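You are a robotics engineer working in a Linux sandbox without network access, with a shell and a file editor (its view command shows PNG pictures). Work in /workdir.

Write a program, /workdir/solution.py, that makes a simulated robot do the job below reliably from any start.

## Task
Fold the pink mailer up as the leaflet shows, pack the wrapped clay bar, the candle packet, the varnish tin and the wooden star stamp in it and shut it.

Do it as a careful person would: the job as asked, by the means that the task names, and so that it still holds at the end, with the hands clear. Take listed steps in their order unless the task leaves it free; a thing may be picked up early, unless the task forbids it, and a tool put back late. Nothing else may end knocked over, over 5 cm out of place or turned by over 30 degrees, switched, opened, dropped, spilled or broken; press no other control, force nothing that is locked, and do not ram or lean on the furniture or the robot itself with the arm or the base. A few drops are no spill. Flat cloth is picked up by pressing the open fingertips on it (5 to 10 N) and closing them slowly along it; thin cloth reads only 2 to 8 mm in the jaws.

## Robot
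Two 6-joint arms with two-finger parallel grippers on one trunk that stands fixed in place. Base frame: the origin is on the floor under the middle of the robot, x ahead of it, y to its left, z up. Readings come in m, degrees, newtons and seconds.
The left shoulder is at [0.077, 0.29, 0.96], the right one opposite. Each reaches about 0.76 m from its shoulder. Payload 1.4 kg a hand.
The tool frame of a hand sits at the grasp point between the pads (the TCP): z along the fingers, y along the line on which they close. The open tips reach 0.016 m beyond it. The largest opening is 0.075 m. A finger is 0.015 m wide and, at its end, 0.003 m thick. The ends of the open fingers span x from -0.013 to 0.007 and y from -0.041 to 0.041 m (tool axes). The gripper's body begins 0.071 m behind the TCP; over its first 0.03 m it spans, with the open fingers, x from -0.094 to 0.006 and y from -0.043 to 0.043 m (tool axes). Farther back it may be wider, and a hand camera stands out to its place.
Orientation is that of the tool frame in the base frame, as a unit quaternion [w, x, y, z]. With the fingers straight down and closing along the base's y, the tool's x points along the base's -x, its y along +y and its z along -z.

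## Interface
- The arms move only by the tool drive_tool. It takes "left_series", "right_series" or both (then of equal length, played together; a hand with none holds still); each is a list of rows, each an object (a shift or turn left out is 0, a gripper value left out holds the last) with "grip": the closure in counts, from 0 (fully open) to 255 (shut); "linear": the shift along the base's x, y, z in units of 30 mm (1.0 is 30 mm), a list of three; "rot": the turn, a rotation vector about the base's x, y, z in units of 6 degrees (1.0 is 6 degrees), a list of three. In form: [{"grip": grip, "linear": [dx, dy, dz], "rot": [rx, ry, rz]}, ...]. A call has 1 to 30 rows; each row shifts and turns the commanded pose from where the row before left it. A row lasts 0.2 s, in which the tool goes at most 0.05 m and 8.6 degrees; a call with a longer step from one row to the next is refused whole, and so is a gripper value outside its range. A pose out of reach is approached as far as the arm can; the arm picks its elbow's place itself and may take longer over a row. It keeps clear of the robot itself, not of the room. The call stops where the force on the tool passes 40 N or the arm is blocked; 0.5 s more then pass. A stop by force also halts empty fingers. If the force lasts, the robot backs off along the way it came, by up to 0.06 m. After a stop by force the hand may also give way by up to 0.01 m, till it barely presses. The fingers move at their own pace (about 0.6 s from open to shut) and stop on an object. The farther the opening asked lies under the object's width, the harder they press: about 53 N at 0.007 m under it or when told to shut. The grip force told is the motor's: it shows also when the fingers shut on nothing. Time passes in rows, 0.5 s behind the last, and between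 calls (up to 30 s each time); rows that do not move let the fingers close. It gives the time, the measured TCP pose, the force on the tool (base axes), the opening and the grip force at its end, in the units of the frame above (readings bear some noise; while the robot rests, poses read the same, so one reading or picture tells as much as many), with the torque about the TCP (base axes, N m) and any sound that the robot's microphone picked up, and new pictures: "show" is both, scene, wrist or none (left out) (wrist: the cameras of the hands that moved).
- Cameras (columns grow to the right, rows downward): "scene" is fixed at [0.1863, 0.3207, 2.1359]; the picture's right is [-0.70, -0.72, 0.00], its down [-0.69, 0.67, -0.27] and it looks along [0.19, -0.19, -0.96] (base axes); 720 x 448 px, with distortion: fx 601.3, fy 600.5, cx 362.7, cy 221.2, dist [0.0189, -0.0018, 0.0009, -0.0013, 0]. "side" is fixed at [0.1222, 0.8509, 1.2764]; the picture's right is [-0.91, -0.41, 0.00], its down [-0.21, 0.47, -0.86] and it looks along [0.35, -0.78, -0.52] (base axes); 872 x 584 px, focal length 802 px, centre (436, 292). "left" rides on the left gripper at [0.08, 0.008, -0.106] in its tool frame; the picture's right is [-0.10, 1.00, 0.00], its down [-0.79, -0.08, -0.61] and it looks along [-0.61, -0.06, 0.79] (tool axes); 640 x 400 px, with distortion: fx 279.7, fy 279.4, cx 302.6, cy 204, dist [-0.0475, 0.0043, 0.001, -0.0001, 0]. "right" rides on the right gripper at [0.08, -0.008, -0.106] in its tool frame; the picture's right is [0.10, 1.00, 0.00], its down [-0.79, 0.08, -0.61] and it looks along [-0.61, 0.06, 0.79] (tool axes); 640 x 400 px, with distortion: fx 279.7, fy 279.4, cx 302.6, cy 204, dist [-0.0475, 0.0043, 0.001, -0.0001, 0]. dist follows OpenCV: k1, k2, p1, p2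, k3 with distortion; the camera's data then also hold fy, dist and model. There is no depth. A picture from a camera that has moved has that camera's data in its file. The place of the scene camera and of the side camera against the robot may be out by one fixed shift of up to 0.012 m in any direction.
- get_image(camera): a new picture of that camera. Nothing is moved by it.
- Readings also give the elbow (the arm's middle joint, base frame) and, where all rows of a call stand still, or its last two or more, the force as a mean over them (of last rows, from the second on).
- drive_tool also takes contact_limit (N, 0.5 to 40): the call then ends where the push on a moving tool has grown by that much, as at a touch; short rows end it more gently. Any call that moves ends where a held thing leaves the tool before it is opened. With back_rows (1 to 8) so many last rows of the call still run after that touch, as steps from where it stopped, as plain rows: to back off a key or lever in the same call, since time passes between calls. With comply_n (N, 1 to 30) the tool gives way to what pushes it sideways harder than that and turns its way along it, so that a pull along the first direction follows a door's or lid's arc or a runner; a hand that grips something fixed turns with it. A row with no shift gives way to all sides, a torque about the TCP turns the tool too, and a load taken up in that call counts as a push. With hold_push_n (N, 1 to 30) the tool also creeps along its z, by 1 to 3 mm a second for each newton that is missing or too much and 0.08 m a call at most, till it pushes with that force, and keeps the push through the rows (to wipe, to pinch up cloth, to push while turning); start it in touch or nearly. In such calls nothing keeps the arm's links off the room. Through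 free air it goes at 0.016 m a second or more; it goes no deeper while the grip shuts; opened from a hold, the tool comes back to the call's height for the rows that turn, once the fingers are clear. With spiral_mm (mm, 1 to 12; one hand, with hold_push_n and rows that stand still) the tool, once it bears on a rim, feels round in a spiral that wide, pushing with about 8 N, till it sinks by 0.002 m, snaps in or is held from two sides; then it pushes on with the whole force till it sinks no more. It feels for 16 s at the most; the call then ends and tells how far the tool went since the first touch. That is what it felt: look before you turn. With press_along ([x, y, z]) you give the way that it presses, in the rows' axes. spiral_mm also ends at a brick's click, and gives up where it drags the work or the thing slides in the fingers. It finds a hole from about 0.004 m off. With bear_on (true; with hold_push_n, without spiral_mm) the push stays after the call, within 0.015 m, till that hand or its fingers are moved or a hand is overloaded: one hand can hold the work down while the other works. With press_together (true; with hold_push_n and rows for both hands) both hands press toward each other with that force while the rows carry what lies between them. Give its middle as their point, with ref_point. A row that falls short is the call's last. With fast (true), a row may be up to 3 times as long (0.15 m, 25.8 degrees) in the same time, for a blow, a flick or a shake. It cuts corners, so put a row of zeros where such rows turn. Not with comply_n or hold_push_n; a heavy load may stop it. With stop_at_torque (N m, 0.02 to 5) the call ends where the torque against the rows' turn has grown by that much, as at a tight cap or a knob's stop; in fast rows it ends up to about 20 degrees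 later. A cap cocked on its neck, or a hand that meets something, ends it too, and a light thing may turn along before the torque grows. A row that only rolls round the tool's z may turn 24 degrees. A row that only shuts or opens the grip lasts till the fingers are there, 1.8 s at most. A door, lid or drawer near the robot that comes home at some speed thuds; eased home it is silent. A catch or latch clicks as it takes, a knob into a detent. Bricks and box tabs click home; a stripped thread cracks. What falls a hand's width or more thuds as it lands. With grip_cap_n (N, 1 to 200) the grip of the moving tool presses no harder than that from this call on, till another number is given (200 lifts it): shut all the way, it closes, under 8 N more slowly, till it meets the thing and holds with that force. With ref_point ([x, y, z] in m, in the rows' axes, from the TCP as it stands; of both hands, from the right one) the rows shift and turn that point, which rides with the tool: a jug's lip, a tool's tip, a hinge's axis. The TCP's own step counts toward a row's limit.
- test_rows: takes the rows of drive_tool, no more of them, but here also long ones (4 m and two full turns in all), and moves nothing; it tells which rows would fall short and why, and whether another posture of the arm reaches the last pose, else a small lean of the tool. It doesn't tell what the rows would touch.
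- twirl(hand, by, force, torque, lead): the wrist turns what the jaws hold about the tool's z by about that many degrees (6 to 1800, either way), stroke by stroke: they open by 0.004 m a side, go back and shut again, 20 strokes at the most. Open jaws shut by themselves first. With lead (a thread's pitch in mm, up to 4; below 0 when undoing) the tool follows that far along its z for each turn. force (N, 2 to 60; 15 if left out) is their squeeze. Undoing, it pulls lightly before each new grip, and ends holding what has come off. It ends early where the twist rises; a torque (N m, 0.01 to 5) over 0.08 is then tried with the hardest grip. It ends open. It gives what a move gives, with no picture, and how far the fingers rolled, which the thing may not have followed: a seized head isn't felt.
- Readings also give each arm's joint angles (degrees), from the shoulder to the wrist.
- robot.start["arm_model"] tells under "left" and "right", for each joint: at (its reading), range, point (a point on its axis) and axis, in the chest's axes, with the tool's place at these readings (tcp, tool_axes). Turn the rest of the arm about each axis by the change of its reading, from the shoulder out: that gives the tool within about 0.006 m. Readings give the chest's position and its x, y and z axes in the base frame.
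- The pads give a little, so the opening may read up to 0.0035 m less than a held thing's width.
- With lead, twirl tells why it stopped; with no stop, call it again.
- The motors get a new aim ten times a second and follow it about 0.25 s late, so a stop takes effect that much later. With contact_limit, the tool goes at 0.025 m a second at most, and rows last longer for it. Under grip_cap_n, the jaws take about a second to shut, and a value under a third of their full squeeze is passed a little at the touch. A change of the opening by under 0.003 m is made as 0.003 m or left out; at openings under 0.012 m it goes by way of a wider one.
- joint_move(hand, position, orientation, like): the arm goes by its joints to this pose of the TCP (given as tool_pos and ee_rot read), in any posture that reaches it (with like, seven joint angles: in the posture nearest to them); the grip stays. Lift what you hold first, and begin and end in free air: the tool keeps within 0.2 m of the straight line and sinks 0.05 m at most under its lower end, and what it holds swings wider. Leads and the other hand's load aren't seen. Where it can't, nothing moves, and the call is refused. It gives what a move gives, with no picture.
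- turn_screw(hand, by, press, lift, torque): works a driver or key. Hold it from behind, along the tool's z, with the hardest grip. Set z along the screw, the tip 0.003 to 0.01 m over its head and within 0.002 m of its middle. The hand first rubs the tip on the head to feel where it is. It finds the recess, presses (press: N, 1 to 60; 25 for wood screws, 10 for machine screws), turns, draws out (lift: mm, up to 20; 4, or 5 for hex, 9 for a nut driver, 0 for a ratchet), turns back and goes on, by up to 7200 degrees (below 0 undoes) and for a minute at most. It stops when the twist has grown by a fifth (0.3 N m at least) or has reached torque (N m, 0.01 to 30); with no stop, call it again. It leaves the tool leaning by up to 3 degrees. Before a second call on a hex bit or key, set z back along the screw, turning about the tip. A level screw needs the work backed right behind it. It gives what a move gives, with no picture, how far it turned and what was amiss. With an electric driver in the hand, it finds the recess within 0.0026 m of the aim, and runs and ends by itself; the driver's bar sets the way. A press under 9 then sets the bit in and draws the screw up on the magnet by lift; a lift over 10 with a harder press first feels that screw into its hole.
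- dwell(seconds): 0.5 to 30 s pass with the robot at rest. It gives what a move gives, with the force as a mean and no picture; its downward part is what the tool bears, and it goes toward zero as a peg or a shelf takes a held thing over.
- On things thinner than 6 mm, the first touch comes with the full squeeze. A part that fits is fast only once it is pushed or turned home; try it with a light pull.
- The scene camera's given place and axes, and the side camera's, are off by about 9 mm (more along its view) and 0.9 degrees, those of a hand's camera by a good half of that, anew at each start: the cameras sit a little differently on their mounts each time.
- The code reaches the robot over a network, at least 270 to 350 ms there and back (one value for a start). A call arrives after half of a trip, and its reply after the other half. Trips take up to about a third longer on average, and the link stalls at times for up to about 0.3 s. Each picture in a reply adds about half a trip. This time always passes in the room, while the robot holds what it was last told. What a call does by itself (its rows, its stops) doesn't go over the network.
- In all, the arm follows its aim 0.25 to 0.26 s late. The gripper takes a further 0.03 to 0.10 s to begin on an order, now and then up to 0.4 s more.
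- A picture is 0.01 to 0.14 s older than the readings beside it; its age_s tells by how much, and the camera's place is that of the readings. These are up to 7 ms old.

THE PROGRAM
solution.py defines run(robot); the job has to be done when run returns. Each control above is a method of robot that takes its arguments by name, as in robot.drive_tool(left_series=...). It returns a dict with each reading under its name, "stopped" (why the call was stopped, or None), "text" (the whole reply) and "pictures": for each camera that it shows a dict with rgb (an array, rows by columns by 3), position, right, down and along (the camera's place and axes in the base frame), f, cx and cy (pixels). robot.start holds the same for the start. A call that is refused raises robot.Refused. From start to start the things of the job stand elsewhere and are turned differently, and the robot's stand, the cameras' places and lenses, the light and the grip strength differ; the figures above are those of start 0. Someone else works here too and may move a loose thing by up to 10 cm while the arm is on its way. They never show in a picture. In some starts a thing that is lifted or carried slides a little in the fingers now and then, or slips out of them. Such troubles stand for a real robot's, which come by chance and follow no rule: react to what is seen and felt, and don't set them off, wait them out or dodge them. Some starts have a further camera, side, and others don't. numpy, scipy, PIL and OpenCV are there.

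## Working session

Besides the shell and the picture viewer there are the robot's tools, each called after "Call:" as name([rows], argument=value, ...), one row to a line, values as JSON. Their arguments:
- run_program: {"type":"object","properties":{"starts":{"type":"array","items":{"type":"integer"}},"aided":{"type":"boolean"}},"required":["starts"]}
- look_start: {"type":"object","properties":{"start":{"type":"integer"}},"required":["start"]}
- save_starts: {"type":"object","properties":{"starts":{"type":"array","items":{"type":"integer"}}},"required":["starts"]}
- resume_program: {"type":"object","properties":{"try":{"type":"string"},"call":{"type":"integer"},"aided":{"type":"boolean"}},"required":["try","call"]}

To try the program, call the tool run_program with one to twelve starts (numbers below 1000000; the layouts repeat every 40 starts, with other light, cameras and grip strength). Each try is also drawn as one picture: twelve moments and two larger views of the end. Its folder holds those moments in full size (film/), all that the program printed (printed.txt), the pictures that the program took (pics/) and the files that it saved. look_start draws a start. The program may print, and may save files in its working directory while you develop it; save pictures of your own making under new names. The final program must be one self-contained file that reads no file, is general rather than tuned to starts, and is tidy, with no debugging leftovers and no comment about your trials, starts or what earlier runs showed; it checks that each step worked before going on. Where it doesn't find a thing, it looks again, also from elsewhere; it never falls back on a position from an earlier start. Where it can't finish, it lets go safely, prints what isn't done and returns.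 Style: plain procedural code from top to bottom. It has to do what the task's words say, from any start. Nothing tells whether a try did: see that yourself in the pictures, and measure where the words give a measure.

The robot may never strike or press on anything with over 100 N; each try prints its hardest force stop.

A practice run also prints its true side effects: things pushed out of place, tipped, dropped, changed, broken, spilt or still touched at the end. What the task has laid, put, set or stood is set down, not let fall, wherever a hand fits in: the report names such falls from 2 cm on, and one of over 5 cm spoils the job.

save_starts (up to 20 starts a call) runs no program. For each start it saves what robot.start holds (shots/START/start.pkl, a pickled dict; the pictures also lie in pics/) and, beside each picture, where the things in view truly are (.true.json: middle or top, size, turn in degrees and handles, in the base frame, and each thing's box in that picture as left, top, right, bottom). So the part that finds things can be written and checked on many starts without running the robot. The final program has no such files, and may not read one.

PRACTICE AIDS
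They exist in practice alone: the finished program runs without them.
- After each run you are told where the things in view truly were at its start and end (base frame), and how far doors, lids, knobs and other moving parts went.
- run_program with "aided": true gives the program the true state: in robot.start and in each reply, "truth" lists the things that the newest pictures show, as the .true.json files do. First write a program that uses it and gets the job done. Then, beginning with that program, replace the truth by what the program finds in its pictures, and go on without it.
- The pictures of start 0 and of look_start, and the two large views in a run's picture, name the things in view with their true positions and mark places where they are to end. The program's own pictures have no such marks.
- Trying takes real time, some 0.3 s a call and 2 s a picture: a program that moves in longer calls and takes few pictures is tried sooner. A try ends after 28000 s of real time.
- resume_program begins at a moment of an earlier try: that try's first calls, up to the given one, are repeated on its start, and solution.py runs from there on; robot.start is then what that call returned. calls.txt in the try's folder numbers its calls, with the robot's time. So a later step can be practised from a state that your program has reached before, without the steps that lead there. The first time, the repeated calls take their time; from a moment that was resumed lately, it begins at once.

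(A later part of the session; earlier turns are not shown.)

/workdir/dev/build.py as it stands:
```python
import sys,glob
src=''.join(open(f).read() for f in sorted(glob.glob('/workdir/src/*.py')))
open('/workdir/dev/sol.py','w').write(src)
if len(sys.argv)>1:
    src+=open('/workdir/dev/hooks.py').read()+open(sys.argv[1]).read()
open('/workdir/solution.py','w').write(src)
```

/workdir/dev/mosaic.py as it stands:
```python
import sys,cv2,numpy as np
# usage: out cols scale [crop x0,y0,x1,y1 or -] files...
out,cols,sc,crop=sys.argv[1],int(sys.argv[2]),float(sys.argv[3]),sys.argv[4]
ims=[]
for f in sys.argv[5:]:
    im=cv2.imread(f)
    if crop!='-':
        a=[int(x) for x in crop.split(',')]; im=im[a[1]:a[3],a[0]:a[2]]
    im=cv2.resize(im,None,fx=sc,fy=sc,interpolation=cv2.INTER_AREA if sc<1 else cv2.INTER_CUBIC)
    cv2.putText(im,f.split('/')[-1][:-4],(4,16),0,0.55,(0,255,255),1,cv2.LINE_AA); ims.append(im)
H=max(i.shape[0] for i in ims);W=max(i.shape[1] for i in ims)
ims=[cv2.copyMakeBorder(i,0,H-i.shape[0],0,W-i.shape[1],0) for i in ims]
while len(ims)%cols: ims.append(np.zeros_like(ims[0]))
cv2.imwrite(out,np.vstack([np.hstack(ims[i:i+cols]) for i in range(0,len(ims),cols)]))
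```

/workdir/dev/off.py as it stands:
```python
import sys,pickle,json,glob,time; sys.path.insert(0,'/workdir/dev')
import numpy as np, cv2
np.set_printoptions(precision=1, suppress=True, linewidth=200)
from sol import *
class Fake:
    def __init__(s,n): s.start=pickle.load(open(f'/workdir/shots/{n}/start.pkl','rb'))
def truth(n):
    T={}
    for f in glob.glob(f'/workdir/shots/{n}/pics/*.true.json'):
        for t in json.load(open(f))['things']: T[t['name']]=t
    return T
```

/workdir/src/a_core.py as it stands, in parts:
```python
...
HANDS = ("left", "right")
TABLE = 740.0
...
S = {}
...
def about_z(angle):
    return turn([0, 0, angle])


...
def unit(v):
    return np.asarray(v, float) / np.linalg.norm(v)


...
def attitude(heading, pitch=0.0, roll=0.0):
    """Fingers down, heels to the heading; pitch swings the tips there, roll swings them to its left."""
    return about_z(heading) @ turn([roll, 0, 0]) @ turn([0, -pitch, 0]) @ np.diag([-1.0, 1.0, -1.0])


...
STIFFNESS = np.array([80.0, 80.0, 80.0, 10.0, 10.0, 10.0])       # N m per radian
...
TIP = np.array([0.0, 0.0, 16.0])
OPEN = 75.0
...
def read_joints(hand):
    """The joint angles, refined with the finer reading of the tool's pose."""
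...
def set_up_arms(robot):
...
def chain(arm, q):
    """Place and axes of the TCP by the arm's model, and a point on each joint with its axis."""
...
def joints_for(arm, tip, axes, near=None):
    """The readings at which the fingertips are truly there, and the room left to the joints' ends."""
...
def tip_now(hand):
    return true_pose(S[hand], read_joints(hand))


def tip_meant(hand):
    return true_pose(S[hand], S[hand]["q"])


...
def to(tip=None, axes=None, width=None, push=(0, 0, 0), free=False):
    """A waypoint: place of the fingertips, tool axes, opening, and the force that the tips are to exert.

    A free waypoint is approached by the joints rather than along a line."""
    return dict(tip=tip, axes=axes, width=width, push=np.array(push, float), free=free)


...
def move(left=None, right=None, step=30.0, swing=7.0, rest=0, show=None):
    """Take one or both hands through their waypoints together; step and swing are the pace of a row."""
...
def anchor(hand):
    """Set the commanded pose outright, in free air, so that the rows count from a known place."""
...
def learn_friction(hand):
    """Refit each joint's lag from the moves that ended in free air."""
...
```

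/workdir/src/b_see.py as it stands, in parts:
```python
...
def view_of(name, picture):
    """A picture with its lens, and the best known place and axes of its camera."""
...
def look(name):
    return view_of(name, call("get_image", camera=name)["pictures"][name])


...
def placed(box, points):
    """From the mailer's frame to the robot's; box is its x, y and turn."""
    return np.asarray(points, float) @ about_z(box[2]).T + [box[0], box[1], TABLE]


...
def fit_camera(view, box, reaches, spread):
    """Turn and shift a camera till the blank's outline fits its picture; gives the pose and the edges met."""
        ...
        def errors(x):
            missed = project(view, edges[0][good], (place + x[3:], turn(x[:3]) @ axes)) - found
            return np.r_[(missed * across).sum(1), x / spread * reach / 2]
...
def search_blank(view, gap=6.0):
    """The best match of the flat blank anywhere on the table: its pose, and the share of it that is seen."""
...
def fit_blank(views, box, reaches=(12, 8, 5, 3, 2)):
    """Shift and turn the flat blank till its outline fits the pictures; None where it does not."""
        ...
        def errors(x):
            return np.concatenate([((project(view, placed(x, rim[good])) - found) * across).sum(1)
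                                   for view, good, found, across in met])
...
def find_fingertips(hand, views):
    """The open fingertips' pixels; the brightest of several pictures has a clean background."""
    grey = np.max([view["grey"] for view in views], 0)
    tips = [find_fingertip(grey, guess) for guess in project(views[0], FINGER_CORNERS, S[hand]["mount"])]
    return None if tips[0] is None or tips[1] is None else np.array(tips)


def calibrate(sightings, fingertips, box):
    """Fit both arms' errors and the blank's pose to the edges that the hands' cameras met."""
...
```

```bash
cd /workdir; cat runs/007_start22/solution.py | head -80; cat runs/007_start22/out.txt | tail -40
```

```text
import sys; sys.path.insert(0,'/workdir/dev')
from lib import *
def run(robot):
    tofile()
    b=Bot(robot)
    c,yaw=b.M(); Q=Rz(yaw)
    def W(x,y,z): return c+Q@np.array([x,y,z])/1000
    def tip(x,y,z,R,g=None,off=TIP): return (W(x,y,z)-R@off,R,g)
    h=yaw+90
    RR=tool(h+90,45); RL=tool(h-90,15,0)
    b.go(right=tip(-10,25,60,RR,255),left=tip(-35,-126,60,RL,255),wait=2)
    b.go(right=tip(-10,25,15,RR),wait=1)
    nudge(b,'right',(0,0,-40),contact_limit=3)
    nudge(b,'right',(0,0,-15))
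    b.go(left=tip(-35,-126,15,RL),wait=1)
    nudge(b,'left',(0,0,-40),contact_limit=2)
    nudge(b,'left',(0,0,-2))
    b.pic('side','a0');b.pic('left','l0')
    for w in (15,25,35,45): nudge(b,'left',(0,0,0),tag=f'w{w}',g=G(w))
    b.pic('left','l1')
    for d in ((0,0,4),(0,0,4),(0,0,4),(0,2,5),(0,2,5),(0,3,6),(0,5,6),(0,8,6)): nudge(b,'left',Q@np.array(d),tag=str(d))
    b.pic('side','a1')
[1] 5s  | l p[313.   83.5 820.7] e[5.3 0.3 5.2] er[ 0.2 -0.8  1.3] F[0.  0.  0.6] w0.0 | r p[448.1  16.9 812.8] e[-4.6 -7.7  1.5] er[-1.1  0.7 -1.1] F[-2.  -1.2  0.6] w0.0 | M[0.428, 0.029, 0.741] y-97 t0 
[2] 6s  | r p[454.4  21.6 773.2] e[ 1.7 -3.   6.9] er[-0.6 -0.1 -1. ] F[-0.1 -0.1  0.5] w0.0 | M[0.428, 0.029, 0.741] y-97 t0 
[3] 9s (0, 0, -40) | r p[464.6  30.9 751.6] e[0. 0. 0.] er[0. 0. 0.] F[1.2 0.  0.7] w0.0 | M[0.428, 0.031, 0.741] y-97 t0  stopped in row 2 (right hand): touch
[4] 10s (0, 0, -15) | r p[465.1  31.5 750.7] e[ 0.5  0.6 14.1] er[ 0.2 -0.2  0. ] F[-1.2 -1.3  1.9] w0.0 | M[0.428, 0.031, 0.741] y-97 t0 
[5] 12s  | l p[314.9  82.4 781.5] e[ 7.2 -0.8 11. ] er[-0.1 -1.   1.2] F[0.  0.5 0.7] w0.0 | M[0.428, 0.031, 0.741] y-97 t0 
[6] 14s (0, 0, -40) | l p[316.   81.4 764.6] e[0. 0. 0.] er[0. 0. 0.] F[-0.5 -0.6  3.1] w0.0 | M[0.428, 0.031, 0.742] y-97 t0  stopped in row 2 (left hand): touch
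[7] 15s (0, 0, -2) | l p[316.   81.5 764.5] e[0.  0.1 1.9] er[0. 0. 0.] F[0.3 0.2 3.3] w0.0 | M[0.428, 0.031, 0.742] y-97 t0 
[10] 17s w15 | l p[315.5  81.6 764.7] e[-0.5  0.2  2.1] er[-0.1  0.2 -0. ] F[-0.7  0.   1.4] w15.1 | M[0.429, 0.03, 0.742] y-97 t0 
[11] 19s w25 | l p[313.2  82.2 764.6] e[-2.8  0.8  2. ] er[ 0.1  0.7 -0.1] F[-0.6  0.6  2.7] w25.0 | M[0.43, 0.03, 0.742] y-97 t0 
[12] 20s w35 | l p[310.7  82.9 764.9] e[-5.3  1.5  2.3] er[0.1 1.4 0.1] F[-1.5  0.6  2.9] w34.8 | M[0.431, 0.03, 0.742] y-98 t0 
[13] 21s w45 | l p[309.1  83.  765.3] e[-6.9  1.6  2.7] er[0.4 1.6 0. ] F[-1.3 -0.4  3.1] w44.7 | M[0.433, 0.03, 0.742] y-98 t0 
[15] 23s (0, 0, 4) | l p[315.3  79.2 766.1] e[-0.7 -2.2 -0.5] er[-0.4  0.1  0.1] F[0.8 0.3 0.7] w44.7 | M[0.434, 0.03, 0.742] y-98 t0 
[16] 24s (0, 0, 4) | l p[315.2  79.2 766.4] e[-0.8 -2.2 -4.2] er[-0.4  0.1  0.1] F[ 0.4 -0.7  0. ] w44.7 | M[0.434, 0.03, 0.742] y-98 t0 
[17] 25s (0, 0, 4) | l p[313.   81.7 766.6] e[-3.   0.3 -8. ] er[0.2 0.7 0.1] F[ 1.   0.8 -1.2] w44.7 | M[0.434, 0.03, 0.742] y-98 t0 
[18] 26s (0, 2, 5) | l p[310.5  84.6 768. ] e[ -7.5   3.4 -11.6] er[0.6 1.4 0.2] F[ 0.7 -0.1 -1.5] w44.7 | M[0.434, 0.03, 0.742] y-98 t0 
[19] 27s (0, 2, 5) | l p[311.9  84.1 773.3] e[ -8.1   3.2 -11.3] er[0.6 1.4 0.2] F[-0.3 -0.3 -1.4] w44.7 | M[0.434, 0.03, 0.742] y-98 t0 
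[20] 28s (0, 3, 6) | l p[313.8  83.1 778.8] e[ -9.1   2.6 -11.8] er[0.8 1.4 0.1] F[-0.7 -0.3 -0.8] w44.7 | M[0.434, 0.03, 0.742] y-98 t0 
[21] 29s (0, 5, 6) | l p[320.1  82.7 784.7] e[ -7.8   2.8 -11.9] er[0.6 1.2 0.2] F[ 0.  -0.9 -0.9] w44.7 | M[0.434, 0.03, 0.742] y-98 t0 
[22] 30s (0, 8, 6) | l p[329.2  80.9 792.8] e[-6.7  1.9 -9.8] er[0.4 0.8 0.3] F[ 0.4 -0.4 -1.2] w44.7 | M[0.434, 0.03, 0.742] y-98 t0 
```

```bash
cd /workdir; mkdir -p ckpt; cat > src/c_survey.py <<'EOF'


# ---------------------------------------------------------------- getting to know the room

SIDE = {"left": 1, "right": -1}
# For the left hand: heading, pitch, roll, and how far its camera stands from the blank's middle.
SURVEY = [(-45, -25, 0, 320), (15, -10, 15, 260), (-25, 25, -22, 210), (-65, 38, 0, 200),
          (-105, 20, 20, 200), (-115, -15, -15, 240), (-60, 0, 22, 190)]


def aside(hand):
    return to(np.array([260.0, 470.0 * SIDE[hand], 980.0]), attitude(-20 * SIDE[hand]), free=True)


def stand_aside(*hands):
    move(**{hand: [to(np.r_[tip_meant(hand)[0][:2], max(tip_meant(hand)[0][2], 900)]), aside(hand)] for hand in hands},
         step=45, swing=8)


def viewpoint(hand, target, heading, pitch, roll, distance):
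    """A waypoint from which the hand's camera sees the target, or None."""
    arm = S[hand]
    axes = attitude(heading * SIDE[hand], pitch, roll * SIDE[hand])
    tip = target - distance * axes @ arm["mount"][1][:, 2] - axes @ (arm["mount"][0] - TIP)
    tip[2] = max(tip[2], TABLE + 55)
    tip[0] += max(0, 260 - (tip + axes @ (arm["mount"][0] - TIP))[0])
    for inward in (0, 40, 80):
        nearer = tip + inward * unit(np.r_[arm["point"][0][:2] - tip[:2], 0])
        if joints_for(arm, nearer, axes)[1] > 6:
            return to(nearer, axes, OPEN, free=True)
    return None


def glance(hand, way, **pace):
    """Move a hand and take its camera's picture there."""
    move(**{hand: way}, rest=2, show="wrist", **pace)
    learn_friction(hand)
    return view_of(hand, S["reply"]["pictures"][hand]) if hand in S["reply"]["pictures"] else look(hand)


def survey(box):
    """Look at the flat blank from many sides with each hand, to learn its pose and the arms' errors."""
    sightings, fingertips = [], {}
    for hand in HANDS:
        views = []
        for stance in SURVEY:
            way = viewpoint(hand, placed(box, [0, 40, 0]), *stance)
            if way is None:
                continue
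            views.append(glance(hand, way, step=45, swing=8))
            known = sum(view["name"] == hand for view, _ in sightings)
            spread = np.array([2, 2, 2, 6, 6, 6]) if known > 1 else np.array([5, 5, 5, 20, 20, 20])
            seen = fit_camera(views[-1], box, (30, 20, 12, 6, 3, 3), spread)
            if seen is None and not known:
                guess = search_blank(views[-1])[0]
                seen = fit_camera(views[-1], guess, (30, 20, 12, 6, 3, 3), spread)
                box = guess if seen else box
            if seen:
                sightings.append((views[-1], seen[1]))
                box = calibrate(sightings, fingertips, box)
        pixels = find_fingertips(hand, views)
        if pixels is not None:
            fingertips[hand] = (views[0], pixels)
            box = calibrate(sightings, fingertips, box)
        S[hand]["views"] = views
        print(hand, len(views), sum(view["name"] == hand for view, _ in sightings), pixels is not None, box, S[hand]["cal"])
        stand_aside(hand)
    return box
EOF
cat > dev/hooks.py <<'EOF'


# ======================= DEV
import sys, os, pickle, time
np.set_printoptions(precision=1, suppress=True, linewidth=220)
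SHORT={'left wall top':'LT','left inner wall':'LI','left outer wall':'LO','left front ear':'LFE','left back ear':'LBE','front wall':'F','back wall':'B','left lid wing':'LW','right front ear':'RFE','lid':'LID','tuck flap':'TK','right lid wing':'RW','right back ear':'RBE','right outer wall':'RO','right wall top':'RT','right inner wall':'RI'}
D = dict(n=0, T={}, seen=[], quiet=True)
_call = call
def call(name, **arguments):
    reply = _call(name, **arguments)
    D['n'] += 1
    if reply.get('pictures') and reply.get('truth'):
        D['seen'] = [t['name'] for t in reply['truth']]
        for t in reply['truth']: D['T'][t['name']] = t
    ex = [l for l in reply['text'].split('\n') if l and not l.startswith(('left_','right_','clock','chest','left joints','right joints'))]
    if name != 'get_image' and ex: print('   !', D['n'], name, ' '.join(ex)[:260])
    return reply
def dev_start(robot):
    sys.stdout = open('out.txt', 'w', buffering=1)
    for t in robot.start.get('truth') or []: D['T'][t['name']] = t
def checkpoint(name):
    keep = {k: ({a: b for a, b in v.items() if a not in ('views',)} if k in HANDS else v) for k, v in S.items() if k not in ('robot', 'reply', 'views')}
    pickle.dump((keep, D), open(f'ck_{name}.pkl', 'wb'))
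    print(f'== checkpoint {name} call {D["n"]} clock {S["reply"]["clock"]:.0f}')
def restore(robot, run, name):
    sys.stdout = open('out.txt', 'w', buffering=1)
    keep, d = pickle.load(open(f'/workdir/runs/{run}/ck_{name}.pkl', 'rb'))
    S.clear(); S.update(keep); D.update(d); S.update(robot=robot, reply=robot.start)
    if 'clock' not in robot.start: call('dwell', seconds=0.5)
def tbox():
    m = D['T']['pink mailer']; return np.array([m['centre'][0]*1000, m['centre'][1]*1000, m['yaw']])
def angles():
    if 'pink mailer' not in D['T']: return ''
    m = D['T']['pink mailer']
    return f"M{tbox()} z{m['centre'][2]*1000-740:.0f} t{m['tilt']} " + ' '.join(f"{SHORT[n[12:]]}={D['T'][n]['now']:.0f}" for n in D['seen'] if n[12:] in SHORT and abs(D['T'][n]['now']) > 0.5)
def local(p, box=None):
    box = S['box'] if box is None else box
    return (np.asarray(p) - [box[0], box[1], TABLE]) @ about_z(box[2])
def felt(h):
    arm = S[h]; q = read_joints(h); place, axes, points, lines = chain(arm, q)
    J = np.cross(lines, place + axes @ TIP - points) / 1000
    tau = np.radians(arm['aim'] - q - arm['bias']) * STIFFNESS
    w = 1 / (np.radians(arm['dead']) * STIFFNESS)
    return np.linalg.lstsq(J * w[:, None], tau * w, rcond=None)[0]
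def rep(tag, *hands, pic=None, save=None):
    if pic:
        for c in pic.split():
            p = call('get_image', camera=c)['pictures'][c]
            if save: cv2.imwrite(f'{save}_{c}.png', p['rgb'][:, :, ::-1])
    o = f"[{D['n']}] {tag}"
    for h in hands:
        t, a = tip_now(h); m, b = tip_meant(h); Q = about_z(S['box'][2])
        o += f" |{h[0]} {local(t)} e{(t-m)@Q} F{felt(h)@Q} w{S['reply'][h+'_width']*1000:.0f}"
    print(o, '|', angles() if pic else '')
def B(x, y, z): return placed(S['box'], [x, y, z])
def V(x, y, z): return about_z(S['box'][2]) @ np.array([x, y, z], float)
def A(heading, pitch=0, roll=0): return attitude(S['box'][2] + heading, pitch, roll)
EOF
cat > dev/e1.py <<'EOF'
def run(robot):
    dev_start(robot)
    set_up_arms(robot)
    for h in HANDS: anchor(h)
    stand_aside(*HANDS)
    scene = look('scene')
    box, share = search_blank(scene)
    box = fit_blank([scene], box)
    print('scene', box, share, tbox())
    S['box'] = survey(box)
    print('hand', S['box'], tbox(), [S[h]['dead'].round(2).tolist() for h in HANDS], [S[h]['bias'].round(2).tolist() for h in HANDS])
    pickle.dump({h: [{k: (v.astype(np.uint8) if k=='rgb' else v) for k, v in w.items() if k not in ('pink','grey')} for w in S[h]['views']] for h in HANDS}, open('views.pkl','wb'))
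    checkpoint('cal')
EOF
python3 dev/build.py dev/e1.py; cd dev; export OMP_NUM_THREADS=1 OPENBLAS_NUM_THREADS=1; cat > t8.py <<'EOF'
from off import *
for n in range(0,40,3):
    set_up_arms(Fake(n)); T=truth(n)['pink mailer']; box=np.array([T['centre'][0]*1000,T['centre'][1]*1000,T['yaw']])
    o=''
    for h in HANDS:
        o+=f" {tip_now(h)[0].round()} {joints_for(S[h],aside(h)['tip'],aside(h)['axes'])[1]:.0f} "
        for st in SURVEY:
            w=viewpoint(h,placed(box,[0,40,0]),*st); o+='-' if w is None else f"{w['tip'][2]-740:.0f},"
    print(n,box,o)
EOF
python3 t8.py
```

```text
0 [428.  15. -51.]  [304. 126. 932.] 9 --55,55,55,-55, [255. -91. 979.] 9 --55,55,55,-55,
3 [ 378.  -62. -104.]  [275. 433. 951.] 9 --55,55,55,-55, [ 295. -151.  954.] 9 -95,55,55,55,78,55,
6 [ 388. -106.   23.]  [311. 120. 963.] 9 --55,55,55,-55, [ 348. -183.  931.] 9 -96,55,55,55,79,55,
9 [398. -99.  -6.]  [263. 454. 981.] 9 --55,55,55,-55, [ 339. -190.  932.] 9 -95,55,55,55,79,55,
12 [ 520. -119.  159.]  [374. 442. 931.] 9 --55,55,55,-- [ 211. -511.  976.] 9 -95,55,55,55,78,55,
15 [ 390. -274.   24.]  [267. -41. 932.] 9 --55,55,55,-- [ 245. -304.  973.] 9 168,95,55,55,55,79,55,
18 [ 329.  -93. -121.]  [263.  57. 933.] 9 --55,55,55,-55, [ 318. -229.  984.] 9 -99,55,55,55,83,55,
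21 [429.  80. 106.]  [339. 198. 931.] 9 -95,55,55,55,78,55, [317. -98. 953.] 9 --55,55,55,-55,
24 [294. -54. -72.]  [271.  23. 953.] 9 -95,55,55,55,78,55, [ 329. -211.  931.] 9 -95,55,55,55,79,55,
27 [ 395. -176.  -56.]  [271.  -4. 931.] 9 --55,55,55,-55, [ 192. -518.  953.] 9 -95,55,55,55,78,55,
30 [462. -69. 147.]  [324.  82. 931.] 9 --55,55,55,-55, [ 323. -223.  932.] 9 -95,55,55,55,79,55,
33 [ 293.  -80. -114.]  [272.  -1. 963.] 9 --55,55,55,-55, [ 292. -260.  932.] 9 -95,55,55,55,79,55,
36 [ 445.    7. -113.]  [308. 120. 931.] 9 --55,55,55,-55, [ 256. -472.  997.] 9 --55,55,55,-55,
39 [ 428. -127. -116.]  [296. 395. 930.] 9 --55,55,55,-55, [ 284. -270.  931.] 9 -95,55,55,55,79,55,
```

```bash
cd /workdir/dev; export OMP_NUM_THREADS=1 OPENBLAS_NUM_THREADS=1; cat > t8.py <<'EOF'
from off import *
set_up_arms(Fake(0)); arm=S['left']; print(arm['limits'].T)
for p in ([430,0,750],[430,0,820],[350,30,900]):
  for pitch in (-30,-15,0,20,45,70):
    print(p,pitch,[int(joints_for(arm,np.array(p,float),attitude(h,pitch))[1]) for h in range(90,-181,-30)])
print(joints_for(arm,np.array([430,0,820.]),attitude(-45,-15)))
EOF
python3 t8.py
```

```text
[[-148.  -88.    2.  -88.    2. -118.]
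 [ 173.  118.  175.   88.  178.  118.]]
[430, 0, 750] -30 [0, 35, -90, -90, -90, -90, -90, 8, 21, -14]
[430, 0, 750] -15 [-2, 29, 12, -90, -90, -90, -90, 23, 17, -16]
[430, 0, 750] 0 [-6, 24, 29, 24, 20, 21, 26, 31, 12, -19]
[430, 0, 750] 20 [-14, 15, 43, 56, 63, 61, 52, 34, 3, -26]
[430, 0, 750] 45 [-90, 0, 41, 53, 42, 45, 49, 24, -90, -90]
[430, 0, 750] 70 [-90, -90, 17, 35, 11, 16, 26, 1, -90, -90]
[430, 0, 820] -30 [0, 26, -90, -90, -90, -90, -90, -3, 21, -14]
[430, 0, 820] -15 [-2, 26, -2, -90, -90, -90, -90, 12, 17, -16]
[430, 0, 820] 0 [-6, 23, 17, 10, 5, 7, 13, 20, 12, -19]
[430, 0, 820] 20 [-14, 15, 31, 44, 51, 49, 40, 25, 3, -26]
[430, 0, 820] 45 [-90, -10, 41, 56, 45, 48, 49, 23, -90, -90]
[430, 0, 820] 70 [-90, -90, 17, 36, 23, 26, 26, 1, -90, -90]
[350, 30, 900] -30 [-1, 26, 0, -90, -90, -90, -90, 3, 30, -6]
[350, 30, 900] -15 [-4, 24, 10, -4, -17, -15, -2, 12, 23, -9]
[350, 30, 900] 0 [-9, 20, 18, 15, 13, 13, 15, 18, 17, -14]
[350, 30, 900] 20 [-18, 11, 25, 37, 43, 43, 36, 23, 6, -22]
[350, 30, 900] 45 [-90, -7, 29, 46, 34, 35, 48, 24, -12, -90]
[350, 30, 900] 70 [-90, -42, 10, 25, 8, 9, 26, 0, -54, -90]
(array([40. , 72.7, 26.8, 93.6, 91.3, -4.9]), -90.0)
```

```bash
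cd /workdir; export OMP_NUM_THREADS=1 OPENBLAS_NUM_THREADS=1; python3 - <<'EOF'
s=open('src/c_survey.py').read()
s=s.replace('''# For the left hand: heading, pitch, roll, and how far its camera stands from the blank's middle.
SURVEY = [(-45, -25, 0, 320), (15, -10, 15, 260), (-25, 25, -22, 210), (-65, 38, 0, 200),
          (-105, 20, 20, 200), (-115, -15, -15, 240), (-60, 0, 22, 190)]''','''# For the left hand: heading off the arm's own, pitch, roll, and the camera's distance from what it looks at.
SURVEY = [(95, -22, -12, 300), (55, 8, 10, 240), (15, 28, -20, 210), (-10, 15, 22, 200),
          (-30, 40, 0, 200), (-65, 20, 20, 210), (-100, -15, 12, 260)]''')
s=s.replace('''    axes = attitude(heading * SIDE[hand], pitch, roll * SIDE[hand])
''','''    axes = attitude(bearing(target - arm["point"][0]) + heading * SIDE[hand], pitch, roll * SIDE[hand])
''')
s=s.replace('''def aside(hand):''','''def bearing(v):
    return np.degrees(np.arctan2(v[1], v[0]))


def aside(hand):''')
s=s.replace("attitude(-20 * SIDE[hand])","attitude(-10 * SIDE[hand], 15)")
open('src/c_survey.py','w').write(s)
EOF
python3 dev/build.py dev/e1.py; cd dev; cat > t8.py <<'EOF'
from off import *
for n in range(0,40,5):
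    set_up_arms(Fake(n)); T=truth(n)['pink mailer']; box=np.array([T['centre'][0]*1000,T['centre'][1]*1000,T['yaw']])
    o=''
    for h in HANDS:
        o+=f" {joints_for(S[h],aside(h)['tip'],aside(h)['axes'])[1]:.0f} "
        for st in SURVEY:
            w=viewpoint(h,placed(box,[0,40,0]),*st); o+='-' if w is None else f"{w['tip'][2]-740:.0f},"
    print(n,box,o)
EOF
python3 t8.py
```

```text
0 [428.  15. -51.]  18 140,58,55,55,55,55,100, 18 141,59,55,55,55,55,101,
5 [ 372. -114. -120.]  18 140,58,55,55,55,55,100, 18 140,58,55,55,55,55,101,
10 [449. -16. 117.]  18 140,58,55,55,55,55,100, 18 141,58,55,55,55,55,101,
15 [ 390. -274.   24.]  18 141,-55,55,55,55,101, 18 141,59,55,55,55,55,101,
20 [416. -89. -99.]  18 141,58,55,55,55,55,101, 18 140,59,55,55,55,55,101,
25 [369. -62. -17.]  18 140,58,55,55,55,55,100, 18 140,58,55,55,55,55,100,
30 [462. -69. 147.]  18 140,58,55,55,55,55,101, 18 141,58,55,55,55,55,101,
35 [473. -73.  65.]  18 140,58,55,55,55,55,101, 18 140,58,55,55,55,55,100,
```

Call:
run_program(starts=[22,13], aided=true)

```text
start 22: the program ran to its end; ended at 67 s after 20 calls; force stops 0; side effects: none; picture: runs/009_start22/film.png
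truly, at the start (base frame, m): pink mailer middle [0.428, 0.029, 0.741], turned -97.0 degrees; wrapped clay bar middle [0.529, 0.364, 0.749], turned -45.0 degrees; pink mailer inside top [0.432, 0.029, 0.743], turned -97.0 degrees; candle packet middle [0.503, 0.287, 0.749], turned -161.0 degrees; varnish tin middle [0.566, -0.176, 0.749], turned 106.0 degrees; wooden star stamp middle [0.494, -0.242, 0.749], turned 118.0 degrees; pink mailer left front ear middle [0.358, 0.154, 0.741], turned to -0.0 degrees (shut 90.0, open 0.0); pink mailer left wall top middle [0.447, 0.184, 0.741], turned to 0.0 degrees (shut 90.0, open 0.0); pink mailer left outer wall middle [0.443, 0.151, 0.741], turned to -0.0 degrees (shut 90.0, open 0.0); pink mailer left inner wall middle [0.451, 0.216, 0.741], turned to 0.0 degrees (shut 90.0, open 0.0); pink mailer left back ear middle [0.526, 0.132, 0.741], turned to 0.0 degrees (shut 90.0, open 0.0); pink mailer front wall middle [0.343, 0.04, 0.741], turned to 0.0 degrees (shut 90.0, open 0.0); pink mailer back wall middle [0.513, 0.018, 0.741], turned to -0.0 degrees (shut 90.0, open 0.0); pink mailer left lid wing middle [0.611, 0.11, 0.741], turned to 0.0 degrees (shut 90.0, open 0.0); pink mailer right front ear middle [0.329, -0.074, 0.741], turned to -0.0 degrees (shut 90.0, open 0.0); pink mailer lid middle [0.597, 0.008, 0.741], turned to -0.0 degrees (shut 90.0, open 0.0)
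truly, at the end (base frame, m): pink mailer middle [0.428, 0.029, 0.741], turned -97.0 degrees; wrapped clay bar middle [0.529, 0.364, 0.749], turned -45.0 degrees; pink mailer inside top [0.432, 0.029, 0.743], turned -97.0 degrees; candle packet middle [0.503, 0.287, 0.749], turned -161.0 degrees; varnish tin middle [0.566, -0.176, 0.749], turned 106.0 degrees; wooden star stamp middle [0.494, -0.242, 0.749], turned 118.0 degrees; pink mailer left inner wall middle [0.451, 0.216, 0.741], turned to 0.0 degrees (shut 90.0, open 0.0); pink mailer left front ear middle [0.358, 0.154, 0.741], turned to -0.0 degrees (shut 90.0, open 0.0); roller hand crank middle [0.494, 0.739, 0.761], turned -82.0 degrees; pink mailer left wall top middle [0.447, 0.184, 0.741], turned to 0.0 degrees (shut 90.0, open 0.0); pink mailer right inner wall middle [0.404, -0.158, 0.741], turned to 0.0 degrees (shut 90.0, open 0.0); pink mailer left outer wall middle [0.443, 0.151, 0.741], turned to -0.0 degrees (shut 90.0, open 0.0)
truly, parts that move: pink mailer left front ear turns from 90 (shut) to 0 (open) degrees: -0 at the start, -0 to -0 on the way, -0 at the end; pink mailer left wall top turns from 90 (shut) to 0 (open) degrees: 0 at the start, 0 to 0 on the way, 0 at the end; pink mailer left outer wall turns from 90 (shut) to 0 (open) degrees: -0 at the start, -0 to -0 on the way, -0 at the end; pink mailer left inner wall turns from 90 (shut) to 0 (open) degrees: 0 at the start, 0 to 0 on the way, 0 at the end; pink mailer left back ear turns from 90 (shut) to 0 (open) degrees: 0 at the start, 0 to 0 on the way, 0 at the end; pink mailer front wall turns from 90 (shut) to 0 (open) degrees: 0 at the start, 0 to 0 on the way, 0 at the end; pink mailer back wall turns from 90 (shut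) to 0 (open) degrees: -0 at the start, -0 to -0 on the way, -0 at the end; pink mailer left lid wing turns from 90 (shut) to 0 (open) degrees: 0 at the start, 0 to 0 on the way, 0 at the end

start 13: the program ran to its end; ended at 64 s after 19 calls; force stops 0; side effects: none; picture: runs/009_start13/film.png
truly, at the start (base frame, m): pink mailer middle [0.466, -0.103, 0.741], turned -84.0 degrees; wrapped clay bar middle [0.591, 0.197, 0.749], turned 14.0 degrees; pink mailer inside top [0.47, -0.103, 0.743], turned -84.0 degrees; candle packet middle [0.428, 0.214, 0.749], turned 76.0 degrees; varnish tin middle [0.506, -0.365, 0.749], turned 58.0 degrees; wooden star stamp middle [0.551, -0.446, 0.749], turned -12.0 degrees; pink mailer right front ear middle [0.393, -0.226, 0.741], turned to -0.0 degrees (shut 90.0, open 0.0); pink mailer front wall middle [0.381, -0.112, 0.741], turned to 0.0 degrees (shut 90.0, open 0.0); pink mailer right outer wall middle [0.478, -0.225, 0.741], turned to -0.0 degrees (shut 90.0, open 0.0); pink mailer right wall top middle [0.482, -0.258, 0.741], turned to 0.0 degrees (shut 90.0, open 0.0); pink mailer right inner wall middle [0.485, -0.29, 0.741], turned to 0.0 degrees (shut 90.0, open 0.0); pink mailer left front ear middle [0.37, 0.003, 0.741], turned to -0.0 degrees (shut 90.0, open 0.0); pink mailer right back ear middle [0.562, -0.209, 0.741], turned to 0.0 degrees (shut 90.0, open 0.0); pink mailer left wall top middle [0.45, 0.052, 0.741], turned to 0.0 degrees (shut 90.0, open 0.0); pink mailer left outer wall middle [0.454, 0.019, 0.741], turned to -0.0 degrees (shut 90.0, open 0.0); pink mailer left inner wall middle [0.447, 0.084, 0.741], turned to 0.0 degrees (shut 90.0, open 0.0)
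truly, at the end (base frame, m): pink mailer middle [0.466, -0.103, 0.741], turned -84.0 degrees; wrapped clay bar middle [0.591, 0.197, 0.749], turned 14.0 degrees; pink mailer inside top [0.47, -0.103, 0.743], turned -84.0 degrees; candle packet middle [0.428, 0.214, 0.749], turned 76.0 degrees; varnish tin middle [0.506, -0.365, 0.749], turned 58.0 degrees; wooden star stamp middle [0.551, -0.446, 0.749], turned -12.0 degrees; pink mailer right front ear middle [0.393, -0.226, 0.741], turned to -0.0 degrees (shut 90.0, open 0.0); pink mailer right inner wall middle [0.485, -0.29, 0.741], turned to 0.0 degrees (shut 90.0, open 0.0); pink mailer right wall top middle [0.482, -0.258, 0.741], turned to 0.0 degrees (shut 90.0, open 0.0); pink mailer right outer wall middle [0.478, -0.225, 0.741], turned to -0.0 degrees (shut 90.0, open 0.0); roller hand crank middle [0.544, 0.638, 0.761], turned -82.0 degrees
truly, parts that move: pink mailer right front ear turns from 90 (shut) to 0 (open) degrees: -0 at the start, -0 to -0 on the way, -0 at the end; pink mailer front wall turns from 90 (shut) to 0 (open) degrees: 0 at the start, 0 to 0 on the way, 0 at the end; pink mailer right outer wall turns from 90 (shut) to 0 (open) degrees: -0 at the start, -0 to -0 on the way, -0 at the end; pink mailer right wall top turns from 90 (shut) to 0 (open) degrees: 0 at the start, 0 to 0 on the way, 0 at the end; pink mailer right inner wall turns from 90 (shut) to 0 (open) degrees: 0 at the start, 0 to 0 on the way, 0 at the end; pink mailer left front ear turns from 90 (shut) to 0 (open) degrees: -0 at the start, -0 to -0 on the way, -0 at the end; pink mailer right back ear turns from 90 (shut) to 0 (open) degrees: 0 at the start, 0 to 0 on the way, 0 at the end; pink mailer left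 wall top turns from 90 (shut) to 0 (open) degrees: 0 at the start, 0 to 0 on the way, 0 at the end
```

```bash
cd /workdir; cat runs/009*/out.txt
```

```text
scene [464.7 -81.1 -84. ] 0.95247823 [ 466. -103.  -84.]
left 6 6 True [ 482.6 -103.1  -84.7] [-0.  -1.  -0.8 -3.3  0.6 -1.6 -0.2  0.5  0.   0.   0.  -1.5 -0.2  0.1 -0.1  5.   2.6 -1.3]
right 7 7 True [ 462.8 -114.8  -85.7] [ -1.7  -1.9   1.3   2.2  -0.4  -5.9  -0.1   0.2  -0.5  10.1   1.4  -4.5   0.5  -0.3   0.3 -10.6  -0.1   8.1]
hand [ 462.8 -114.8  -85.7] [ 466. -103.  -84.] [[0.1, 1.43, 0.82, 0.69, 0.88, 0.5], [0.24, 1.3, 0.93, 0.78, 0.89, 0.61]] [[0.03, -0.14, -0.17, -0.04, 0.01, 0.06], [-0.13, -0.09, -0.11, 0.02, -0.09, -0.05]]
== checkpoint cal call 19 clock 64
scene [473.2  42.3 -97.5] 0.9196085 [428.  29. -97.]
left 7 7 True [406.3  33.9 -97.4] [ 0.  -1.5  0.9  3.5  1.4  1.2  0.  -0.4 -0.   0.  -0.  -3.8  0.   0.5  0.   7.6  2.4  4.4]
right 7 7 True [418.8  37.1 -95.9] [ 1.6 -2.   1.  -3.7  0.3 -5.4 -0.2 -0.6 -0.5 -8.1  2.5 -1.3  0.3  0.  -0.2  1.8 -2.  -7.2]
hand [418.8  37.1 -95.9] [428.  29. -97.] [[0.26, 1.32, 0.87, 0.77, 0.83, 0.73], [0.19, 1.38, 0.91, 0.83, 0.85, 0.63]] [[-0.06, -0.01, -0.28, -0.03, -0.06, 0.01], [-0.04, -0.0, -0.41, 0.1, -0.08, 0.09]]
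== checkpoint cal call 20 clock 67
```

```bash
cd /workdir; tail -3 runs/009_start22/calls.txt | cut -c1-200; cat >> dev/hooks.py <<'EOF'
def fin(p, axes, side, width, push=(0,0,0), free=False, x=6.0):
    """waypoint that puts a corner of one finger (side=+-1: tool y) at p (mailer frame)"""
    return to(B(*p) - axes @ [x, side * (width / 2 + 1.5), 0], axes, width, V(*push), free)
def fin_now(h, side, x=6.0):
    t, a = tip_now(h); return local(t + a @ [x, side * (S['reply'][h + '_width'] * 500 + 1.5), 0])
def arc(c, r, a):
    return c + r * np.cos(np.radians(a)), 1.5 + r * np.sin(np.radians(a))
EOF
cat > dev/e2.py <<'EOF'
def run(robot):
    restore(robot,'009_start22','cal')
    RR=A(180,35); RL=A(0,5,25); w=50
    move(left=fin((-45,-119,40),RL,-1,w,free=True), right=to(B(15,15,50),RR,50,free=True),step=45,swing=8)
    move(right=[to(B(15,15,8)),to(B(15,15,4),push=V(0,0,-12))],step=15,rest=1)
    v=glance('left',fin((-45,-119,14),RL,-1,w),step=15)
    cv2.imwrite('l0.png',v['rgb'][:,:,::-1])
    print('local fit', fit_blank([v],S['box'],(6,4,3,2)), S['box'], fin_now('left',-1))
    rep('hover','left','right',pic='side',save='s0')
    move(left=fin((-45,-119,0),RL,-1,w,(0,0,-3)),step=5,rest=1); rep(f"down {fin_now('left',-1)}",'left','right')
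    move(left=fin((-45,-116.5,0),RL,-1,w,(0,4,-2)),step=1,rest=1); rep(f"push {fin_now('left',-1)}",'left','right',pic='left',save='s1')
    for a in (3,8,15,30,50):
        y,z=arc(-56.5,-60,-a)
        move(left=fin((-45,y,z-1),RL,-1,w,(0,4,0)),step=3,rest=1); rep(f"a{a} {fin_now('left',-1)}",'left',pic='side',save=f'a{a}')
    checkpoint('up')
EOF
python3 dev/build.py dev/e2.py
```

```text
18 56.6 s drive_tool
19 60.1 s drive_tool
20 67.2 s drive_tool
```

Call:
resume_program(try="009_start22", call=20, aided=true)

```text
start 22: the program ran to its end; ended at 93 s after 17 calls; force stops 0; side effects: kit box is still touched; picture: runs/010_start22/film.png
truly, at the start (base frame, m): pink mailer middle [0.428, 0.029, 0.741], turned -97.0 degrees; wrapped clay bar middle [0.529, 0.364, 0.749], turned -45.0 degrees; pink mailer inside top [0.432, 0.029, 0.743], turned -97.0 degrees; candle packet middle [0.503, 0.287, 0.749], turned -161.0 degrees; varnish tin middle [0.566, -0.176, 0.749], turned 106.0 degrees; wooden star stamp middle [0.494, -0.242, 0.749], turned 118.0 degrees; pink mailer left front ear middle [0.358, 0.154, 0.741], turned to -0.0 degrees (shut 90.0, open 0.0); pink mailer left wall top middle [0.447, 0.184, 0.741], turned to 0.0 degrees (shut 90.0, open 0.0); pink mailer left outer wall middle [0.443, 0.151, 0.741], turned to -0.0 degrees (shut 90.0, open 0.0); pink mailer left inner wall middle [0.451, 0.216, 0.741], turned to 0.0 degrees (shut 90.0, open 0.0); pink mailer left back ear middle [0.526, 0.132, 0.741], turned to 0.0 degrees (shut 90.0, open 0.0); pink mailer front wall middle [0.343, 0.04, 0.741], turned to 0.0 degrees (shut 90.0, open 0.0); pink mailer back wall middle [0.513, 0.018, 0.741], turned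 to -0.0 degrees (shut 90.0, open 0.0); pink mailer left lid wing middle [0.611, 0.11, 0.741], turned to 0.0 degrees (shut 90.0, open 0.0); pink mailer right front ear middle [0.329, -0.074, 0.741], turned to -0.0 degrees (shut 90.0, open 0.0); pink mailer lid middle [0.597, 0.008, 0.741], turned to -0.0 degrees (shut 90.0, open 0.0)
truly, at the end (base frame, m): pink mailer middle [0.429, 0.03, 0.741], turned -98.0 degrees; wrapped clay bar middle [0.529, 0.364, 0.749], turned -45.0 degrees; pink mailer inside top [0.433, 0.029, 0.743], turned -98.0 degrees; candle packet middle [0.503, 0.287, 0.749], turned -161.0 degrees; varnish tin middle [0.566, -0.176, 0.749], turned 106.0 degrees; wooden star stamp middle [0.494, -0.242, 0.749], turned 118.0 degrees; pink mailer back wall middle [0.515, 0.018, 0.741], turned to 0.0 degrees (shut 90.0, open 0.0); pink mailer front wall middle [0.344, 0.041, 0.742], turned to -0.0 degrees (shut 90.0, open 0.0); pink mailer right outer wall middle [0.413, -0.092, 0.742], turned to 0.0 degrees (shut 90.0, open 0.0); pink mailer right back ear middle [0.498, -0.095, 0.742], turned to 0.0 degrees (shut 90.0, open 0.0); pink mailer left front ear middle [0.361, 0.155, 0.742], turned to 0.0 degrees (shut 90.0, open 0.0); pink mailer right front ear middle [0.33, -0.073, 0.742], turned to 0.0 degrees (shut 90.0, open 0.0); pink mailer right wall top middle [0.409, -0.125, 0.742], turned to -0.0 degrees (shut 90.0, open 0.0); pink mailer left outer wall middle [0.446, 0.152, 0.742], turned to 0.0 degrees (shut 90.0, open 0.0); pink mailer left back ear middle [0.528, 0.133, 0.742], turned to 0.0 degrees (shut 90.0, open 0.0); pink mailer left wall top middle [0.45, 0.184, 0.742], turned to -0.0 degrees (shut 90.0, open 0.0)
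truly, parts that move: pink mailer left front ear turns from 90 (shut) to 0 (open) degrees: -0 at the start, -0 to -0 on the way, 0 at the end; pink mailer left wall top turns from 90 (shut) to 0 (open) degrees: 0 at the start, 0 to 0 on the way, -0 at the end; pink mailer left outer wall turns from 90 (shut) to 0 (open) degrees: -0 at the start, -0 to -0 on the way, 0 at the end; pink mailer left inner wall turns from 90 (shut) to 0 (open) degrees: 0 at the start, 0 to 0 on the way, 0 at the end; pink mailer left back ear turns from 90 (shut) to 0 (open) degrees: 0 at the start, 0 to 0 on the way, 0 at the end; pink mailer front wall turns from 90 (shut) to 0 (open) degrees: 0 at the start, 0 to 0 on the way, -0 at the end; pink mailer back wall turns from 90 (shut) to 0 (open) degrees: -0 at the start, -0 to 0.1 on the way, 0 at the end; pink mailer left lid wing turns from 90 (shut) to 0 (open) degrees: 0 at the start, 0 to 0 on the way, 0 at the end
[ WARN:0@60.070] global loadsave.cpp:1063 imwrite_ Unsupported depth image for selected encoder is fallbacked to CV_8U.
```

```bash
cd /workdir; cat runs/010*/out.txt; cd runs/010*; python3 ../../dev/mosaic.py ../../tmp/a.png 2 0.8 - l0.png s1_left.png s0_side.png a50_side.png
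```

```text
local fit [419.8  35.9 -95.7] [418.8  37.1 -95.9] [ -45.5 -121.6   11.9]
[24] hover |l [-40.  -97.7  23.4] e[-0.9 -2.4 -2.2] F[ 0.1  0.6 -0. ] w50 |r [18.8  9.1  5.5] e[ 3.7 -5.8  1.5] F[ -1.6   0.8 -13.3] w50 | M[428.  29. -97.] z1 t0 
[25] down [ -49.5 -126.2    0.4] |l [ -43.7 -102.1   11.5] e[-4.5 -6.9 -0.1] F[ 0.8  2.8 -5.1] w50 |r [18.7  9.3  5.5] e[ 3.7 -5.6  1.6] F[ -1.6   0.7 -13.3] w50 | 
[27] push [ -46.6 -113.2    1.9] |l [-40.6 -89.4  13.8] e[-1.5  3.3  2.2] F[ 0.6  5.5 -4.6] w50 |r [18.5  9.7  5.6] e[ 3.5 -5.2  1.6] F[ -1.5   0.7 -13.3] w50 | M[428.  29. -97.] z1 t0 
[29] a3 [ -41.7 -102.6   10.3] |l [-36.  -79.4  23.1] e[ 3.1 13.3  7.9] F[-0.4  0.7  2.1] w50 | M[429.  30. -98.] z1 t0 
[31] a8 [-35.8 -94.4  18.1] |l [-30.4 -71.6  31.7] e[ 8.7 20.6 11.3] F[-1.1 -0.6  1.8] w50 | M[429.  30. -98.] z1 t0 
[33] a15 [-34.  -91.9  26.7] |l [-28.6 -69.2  40.5] e[10.5 21.6 12.8] F[-0.8  0.4 -0. ] w50 | M[429.  30. -98.] z1 t0 
[35] a30 [-35.2 -86.1  41.3] |l [-29.8 -63.4  55.2] e[ 9.3 21.4 13. ] F[-0.6  0.9 -1.4] w50 | M[429.  30. -98.] z1 t0 
[37] a50 [-37.9 -75.3  56.4] |l [-32.3 -52.4  69.9] e[ 6.8 18.9 11.8] F[-0.2  1.7 -1.9] w50 | M[429.  30. -98.] z1 t0 
== checkpoint up call 37 clock 92
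```

View /workdir/tmp/a.png

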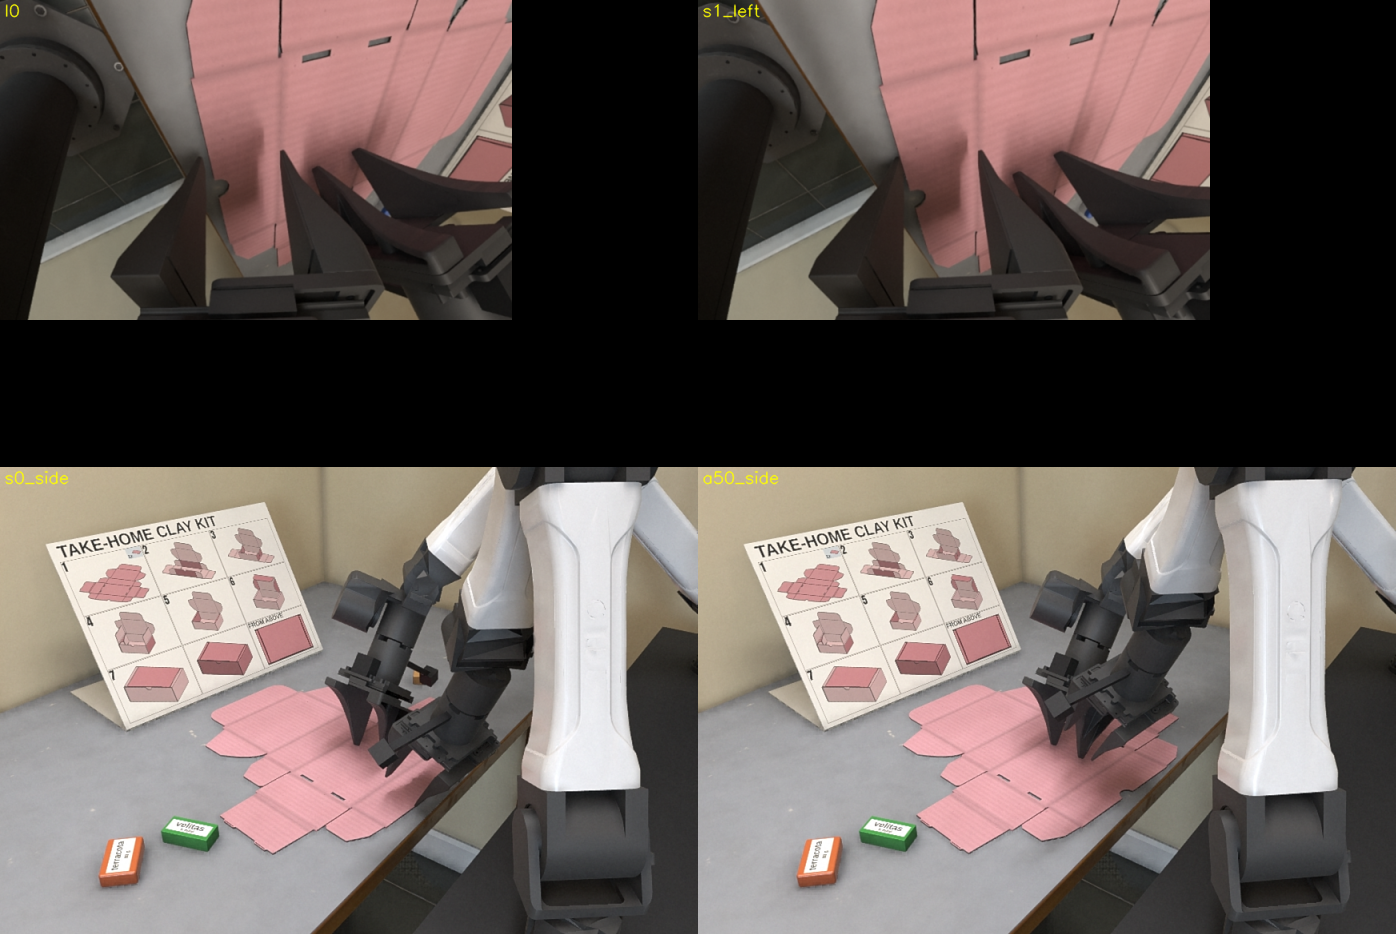

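```bash
cd /workdir/runs/010*; python3 ../../dev/mosaic.py ../../tmp/a.png 2 5 195,150,315,270 l0.png s1_left.png
```

```text
(no output)
```

View /workdir/tmp/a.png

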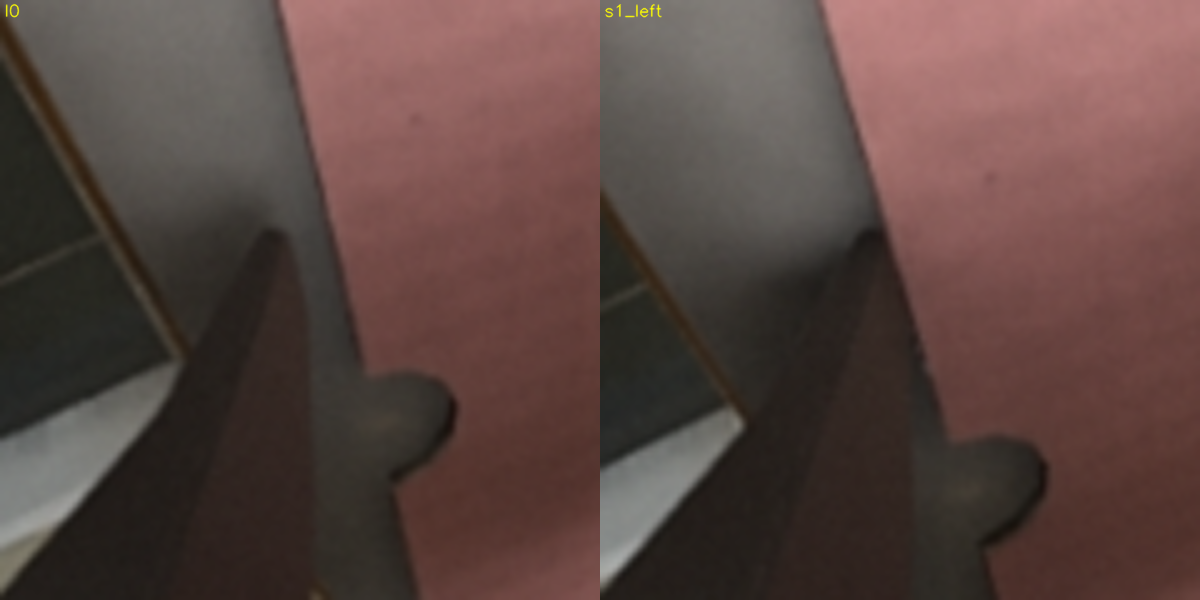

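```bash
cd /workdir; cat > dev/e2.py <<'EOF'
def run(robot):
    restore(robot,'009_start22','cal')
    RR=A(180,35); RL=A(0,5,25); w=50
    move(left=fin((-45,-119,40),RL,-1,w,free=True), right=to(B(15,15,50),RR,50,free=True),step=45,swing=8)
    move(right=[to(B(15,15,8)),to(B(15,15,4),push=V(0,0,-12))],step=15,rest=1)
    checkpoint('hold')
    for k,(RL,f) in enumerate(((A(0,5,25),3),(A(0,0,0),4),(A(0,5,45),3))):
        move(left=fin((-45,-119,25),RL,-1,w))
        move(left=fin((-45,-119,10),RL,-1,w),step=10)
        move(left=fin((-45,-119,0),RL,-1,w,(0,0,-1)),step=5,rest=1); rep(f"down {fin_now('left',-1)}",'left')
        move(left=fin((-45,-116,0),RL,-1,w,(0,f,-1)),step=1,rest=1); rep(f"push {fin_now('left',-1)}",'left',pic='left',save=f'k{k}p')
        for up in (1,3,5,6,7,8,9,10,11):
            move(left=fin((-45,-116,0),RL,-1,w,(0,f,up)),step=1); rep(f"up{up} {fin_now('left',-1)}",'left',pic='left',save=f'k{k}u{up}')
            if fin_now('left',-1)[1]>-106: break
EOF
python3 dev/build.py dev/e2.py
```

```text
(no output)
```

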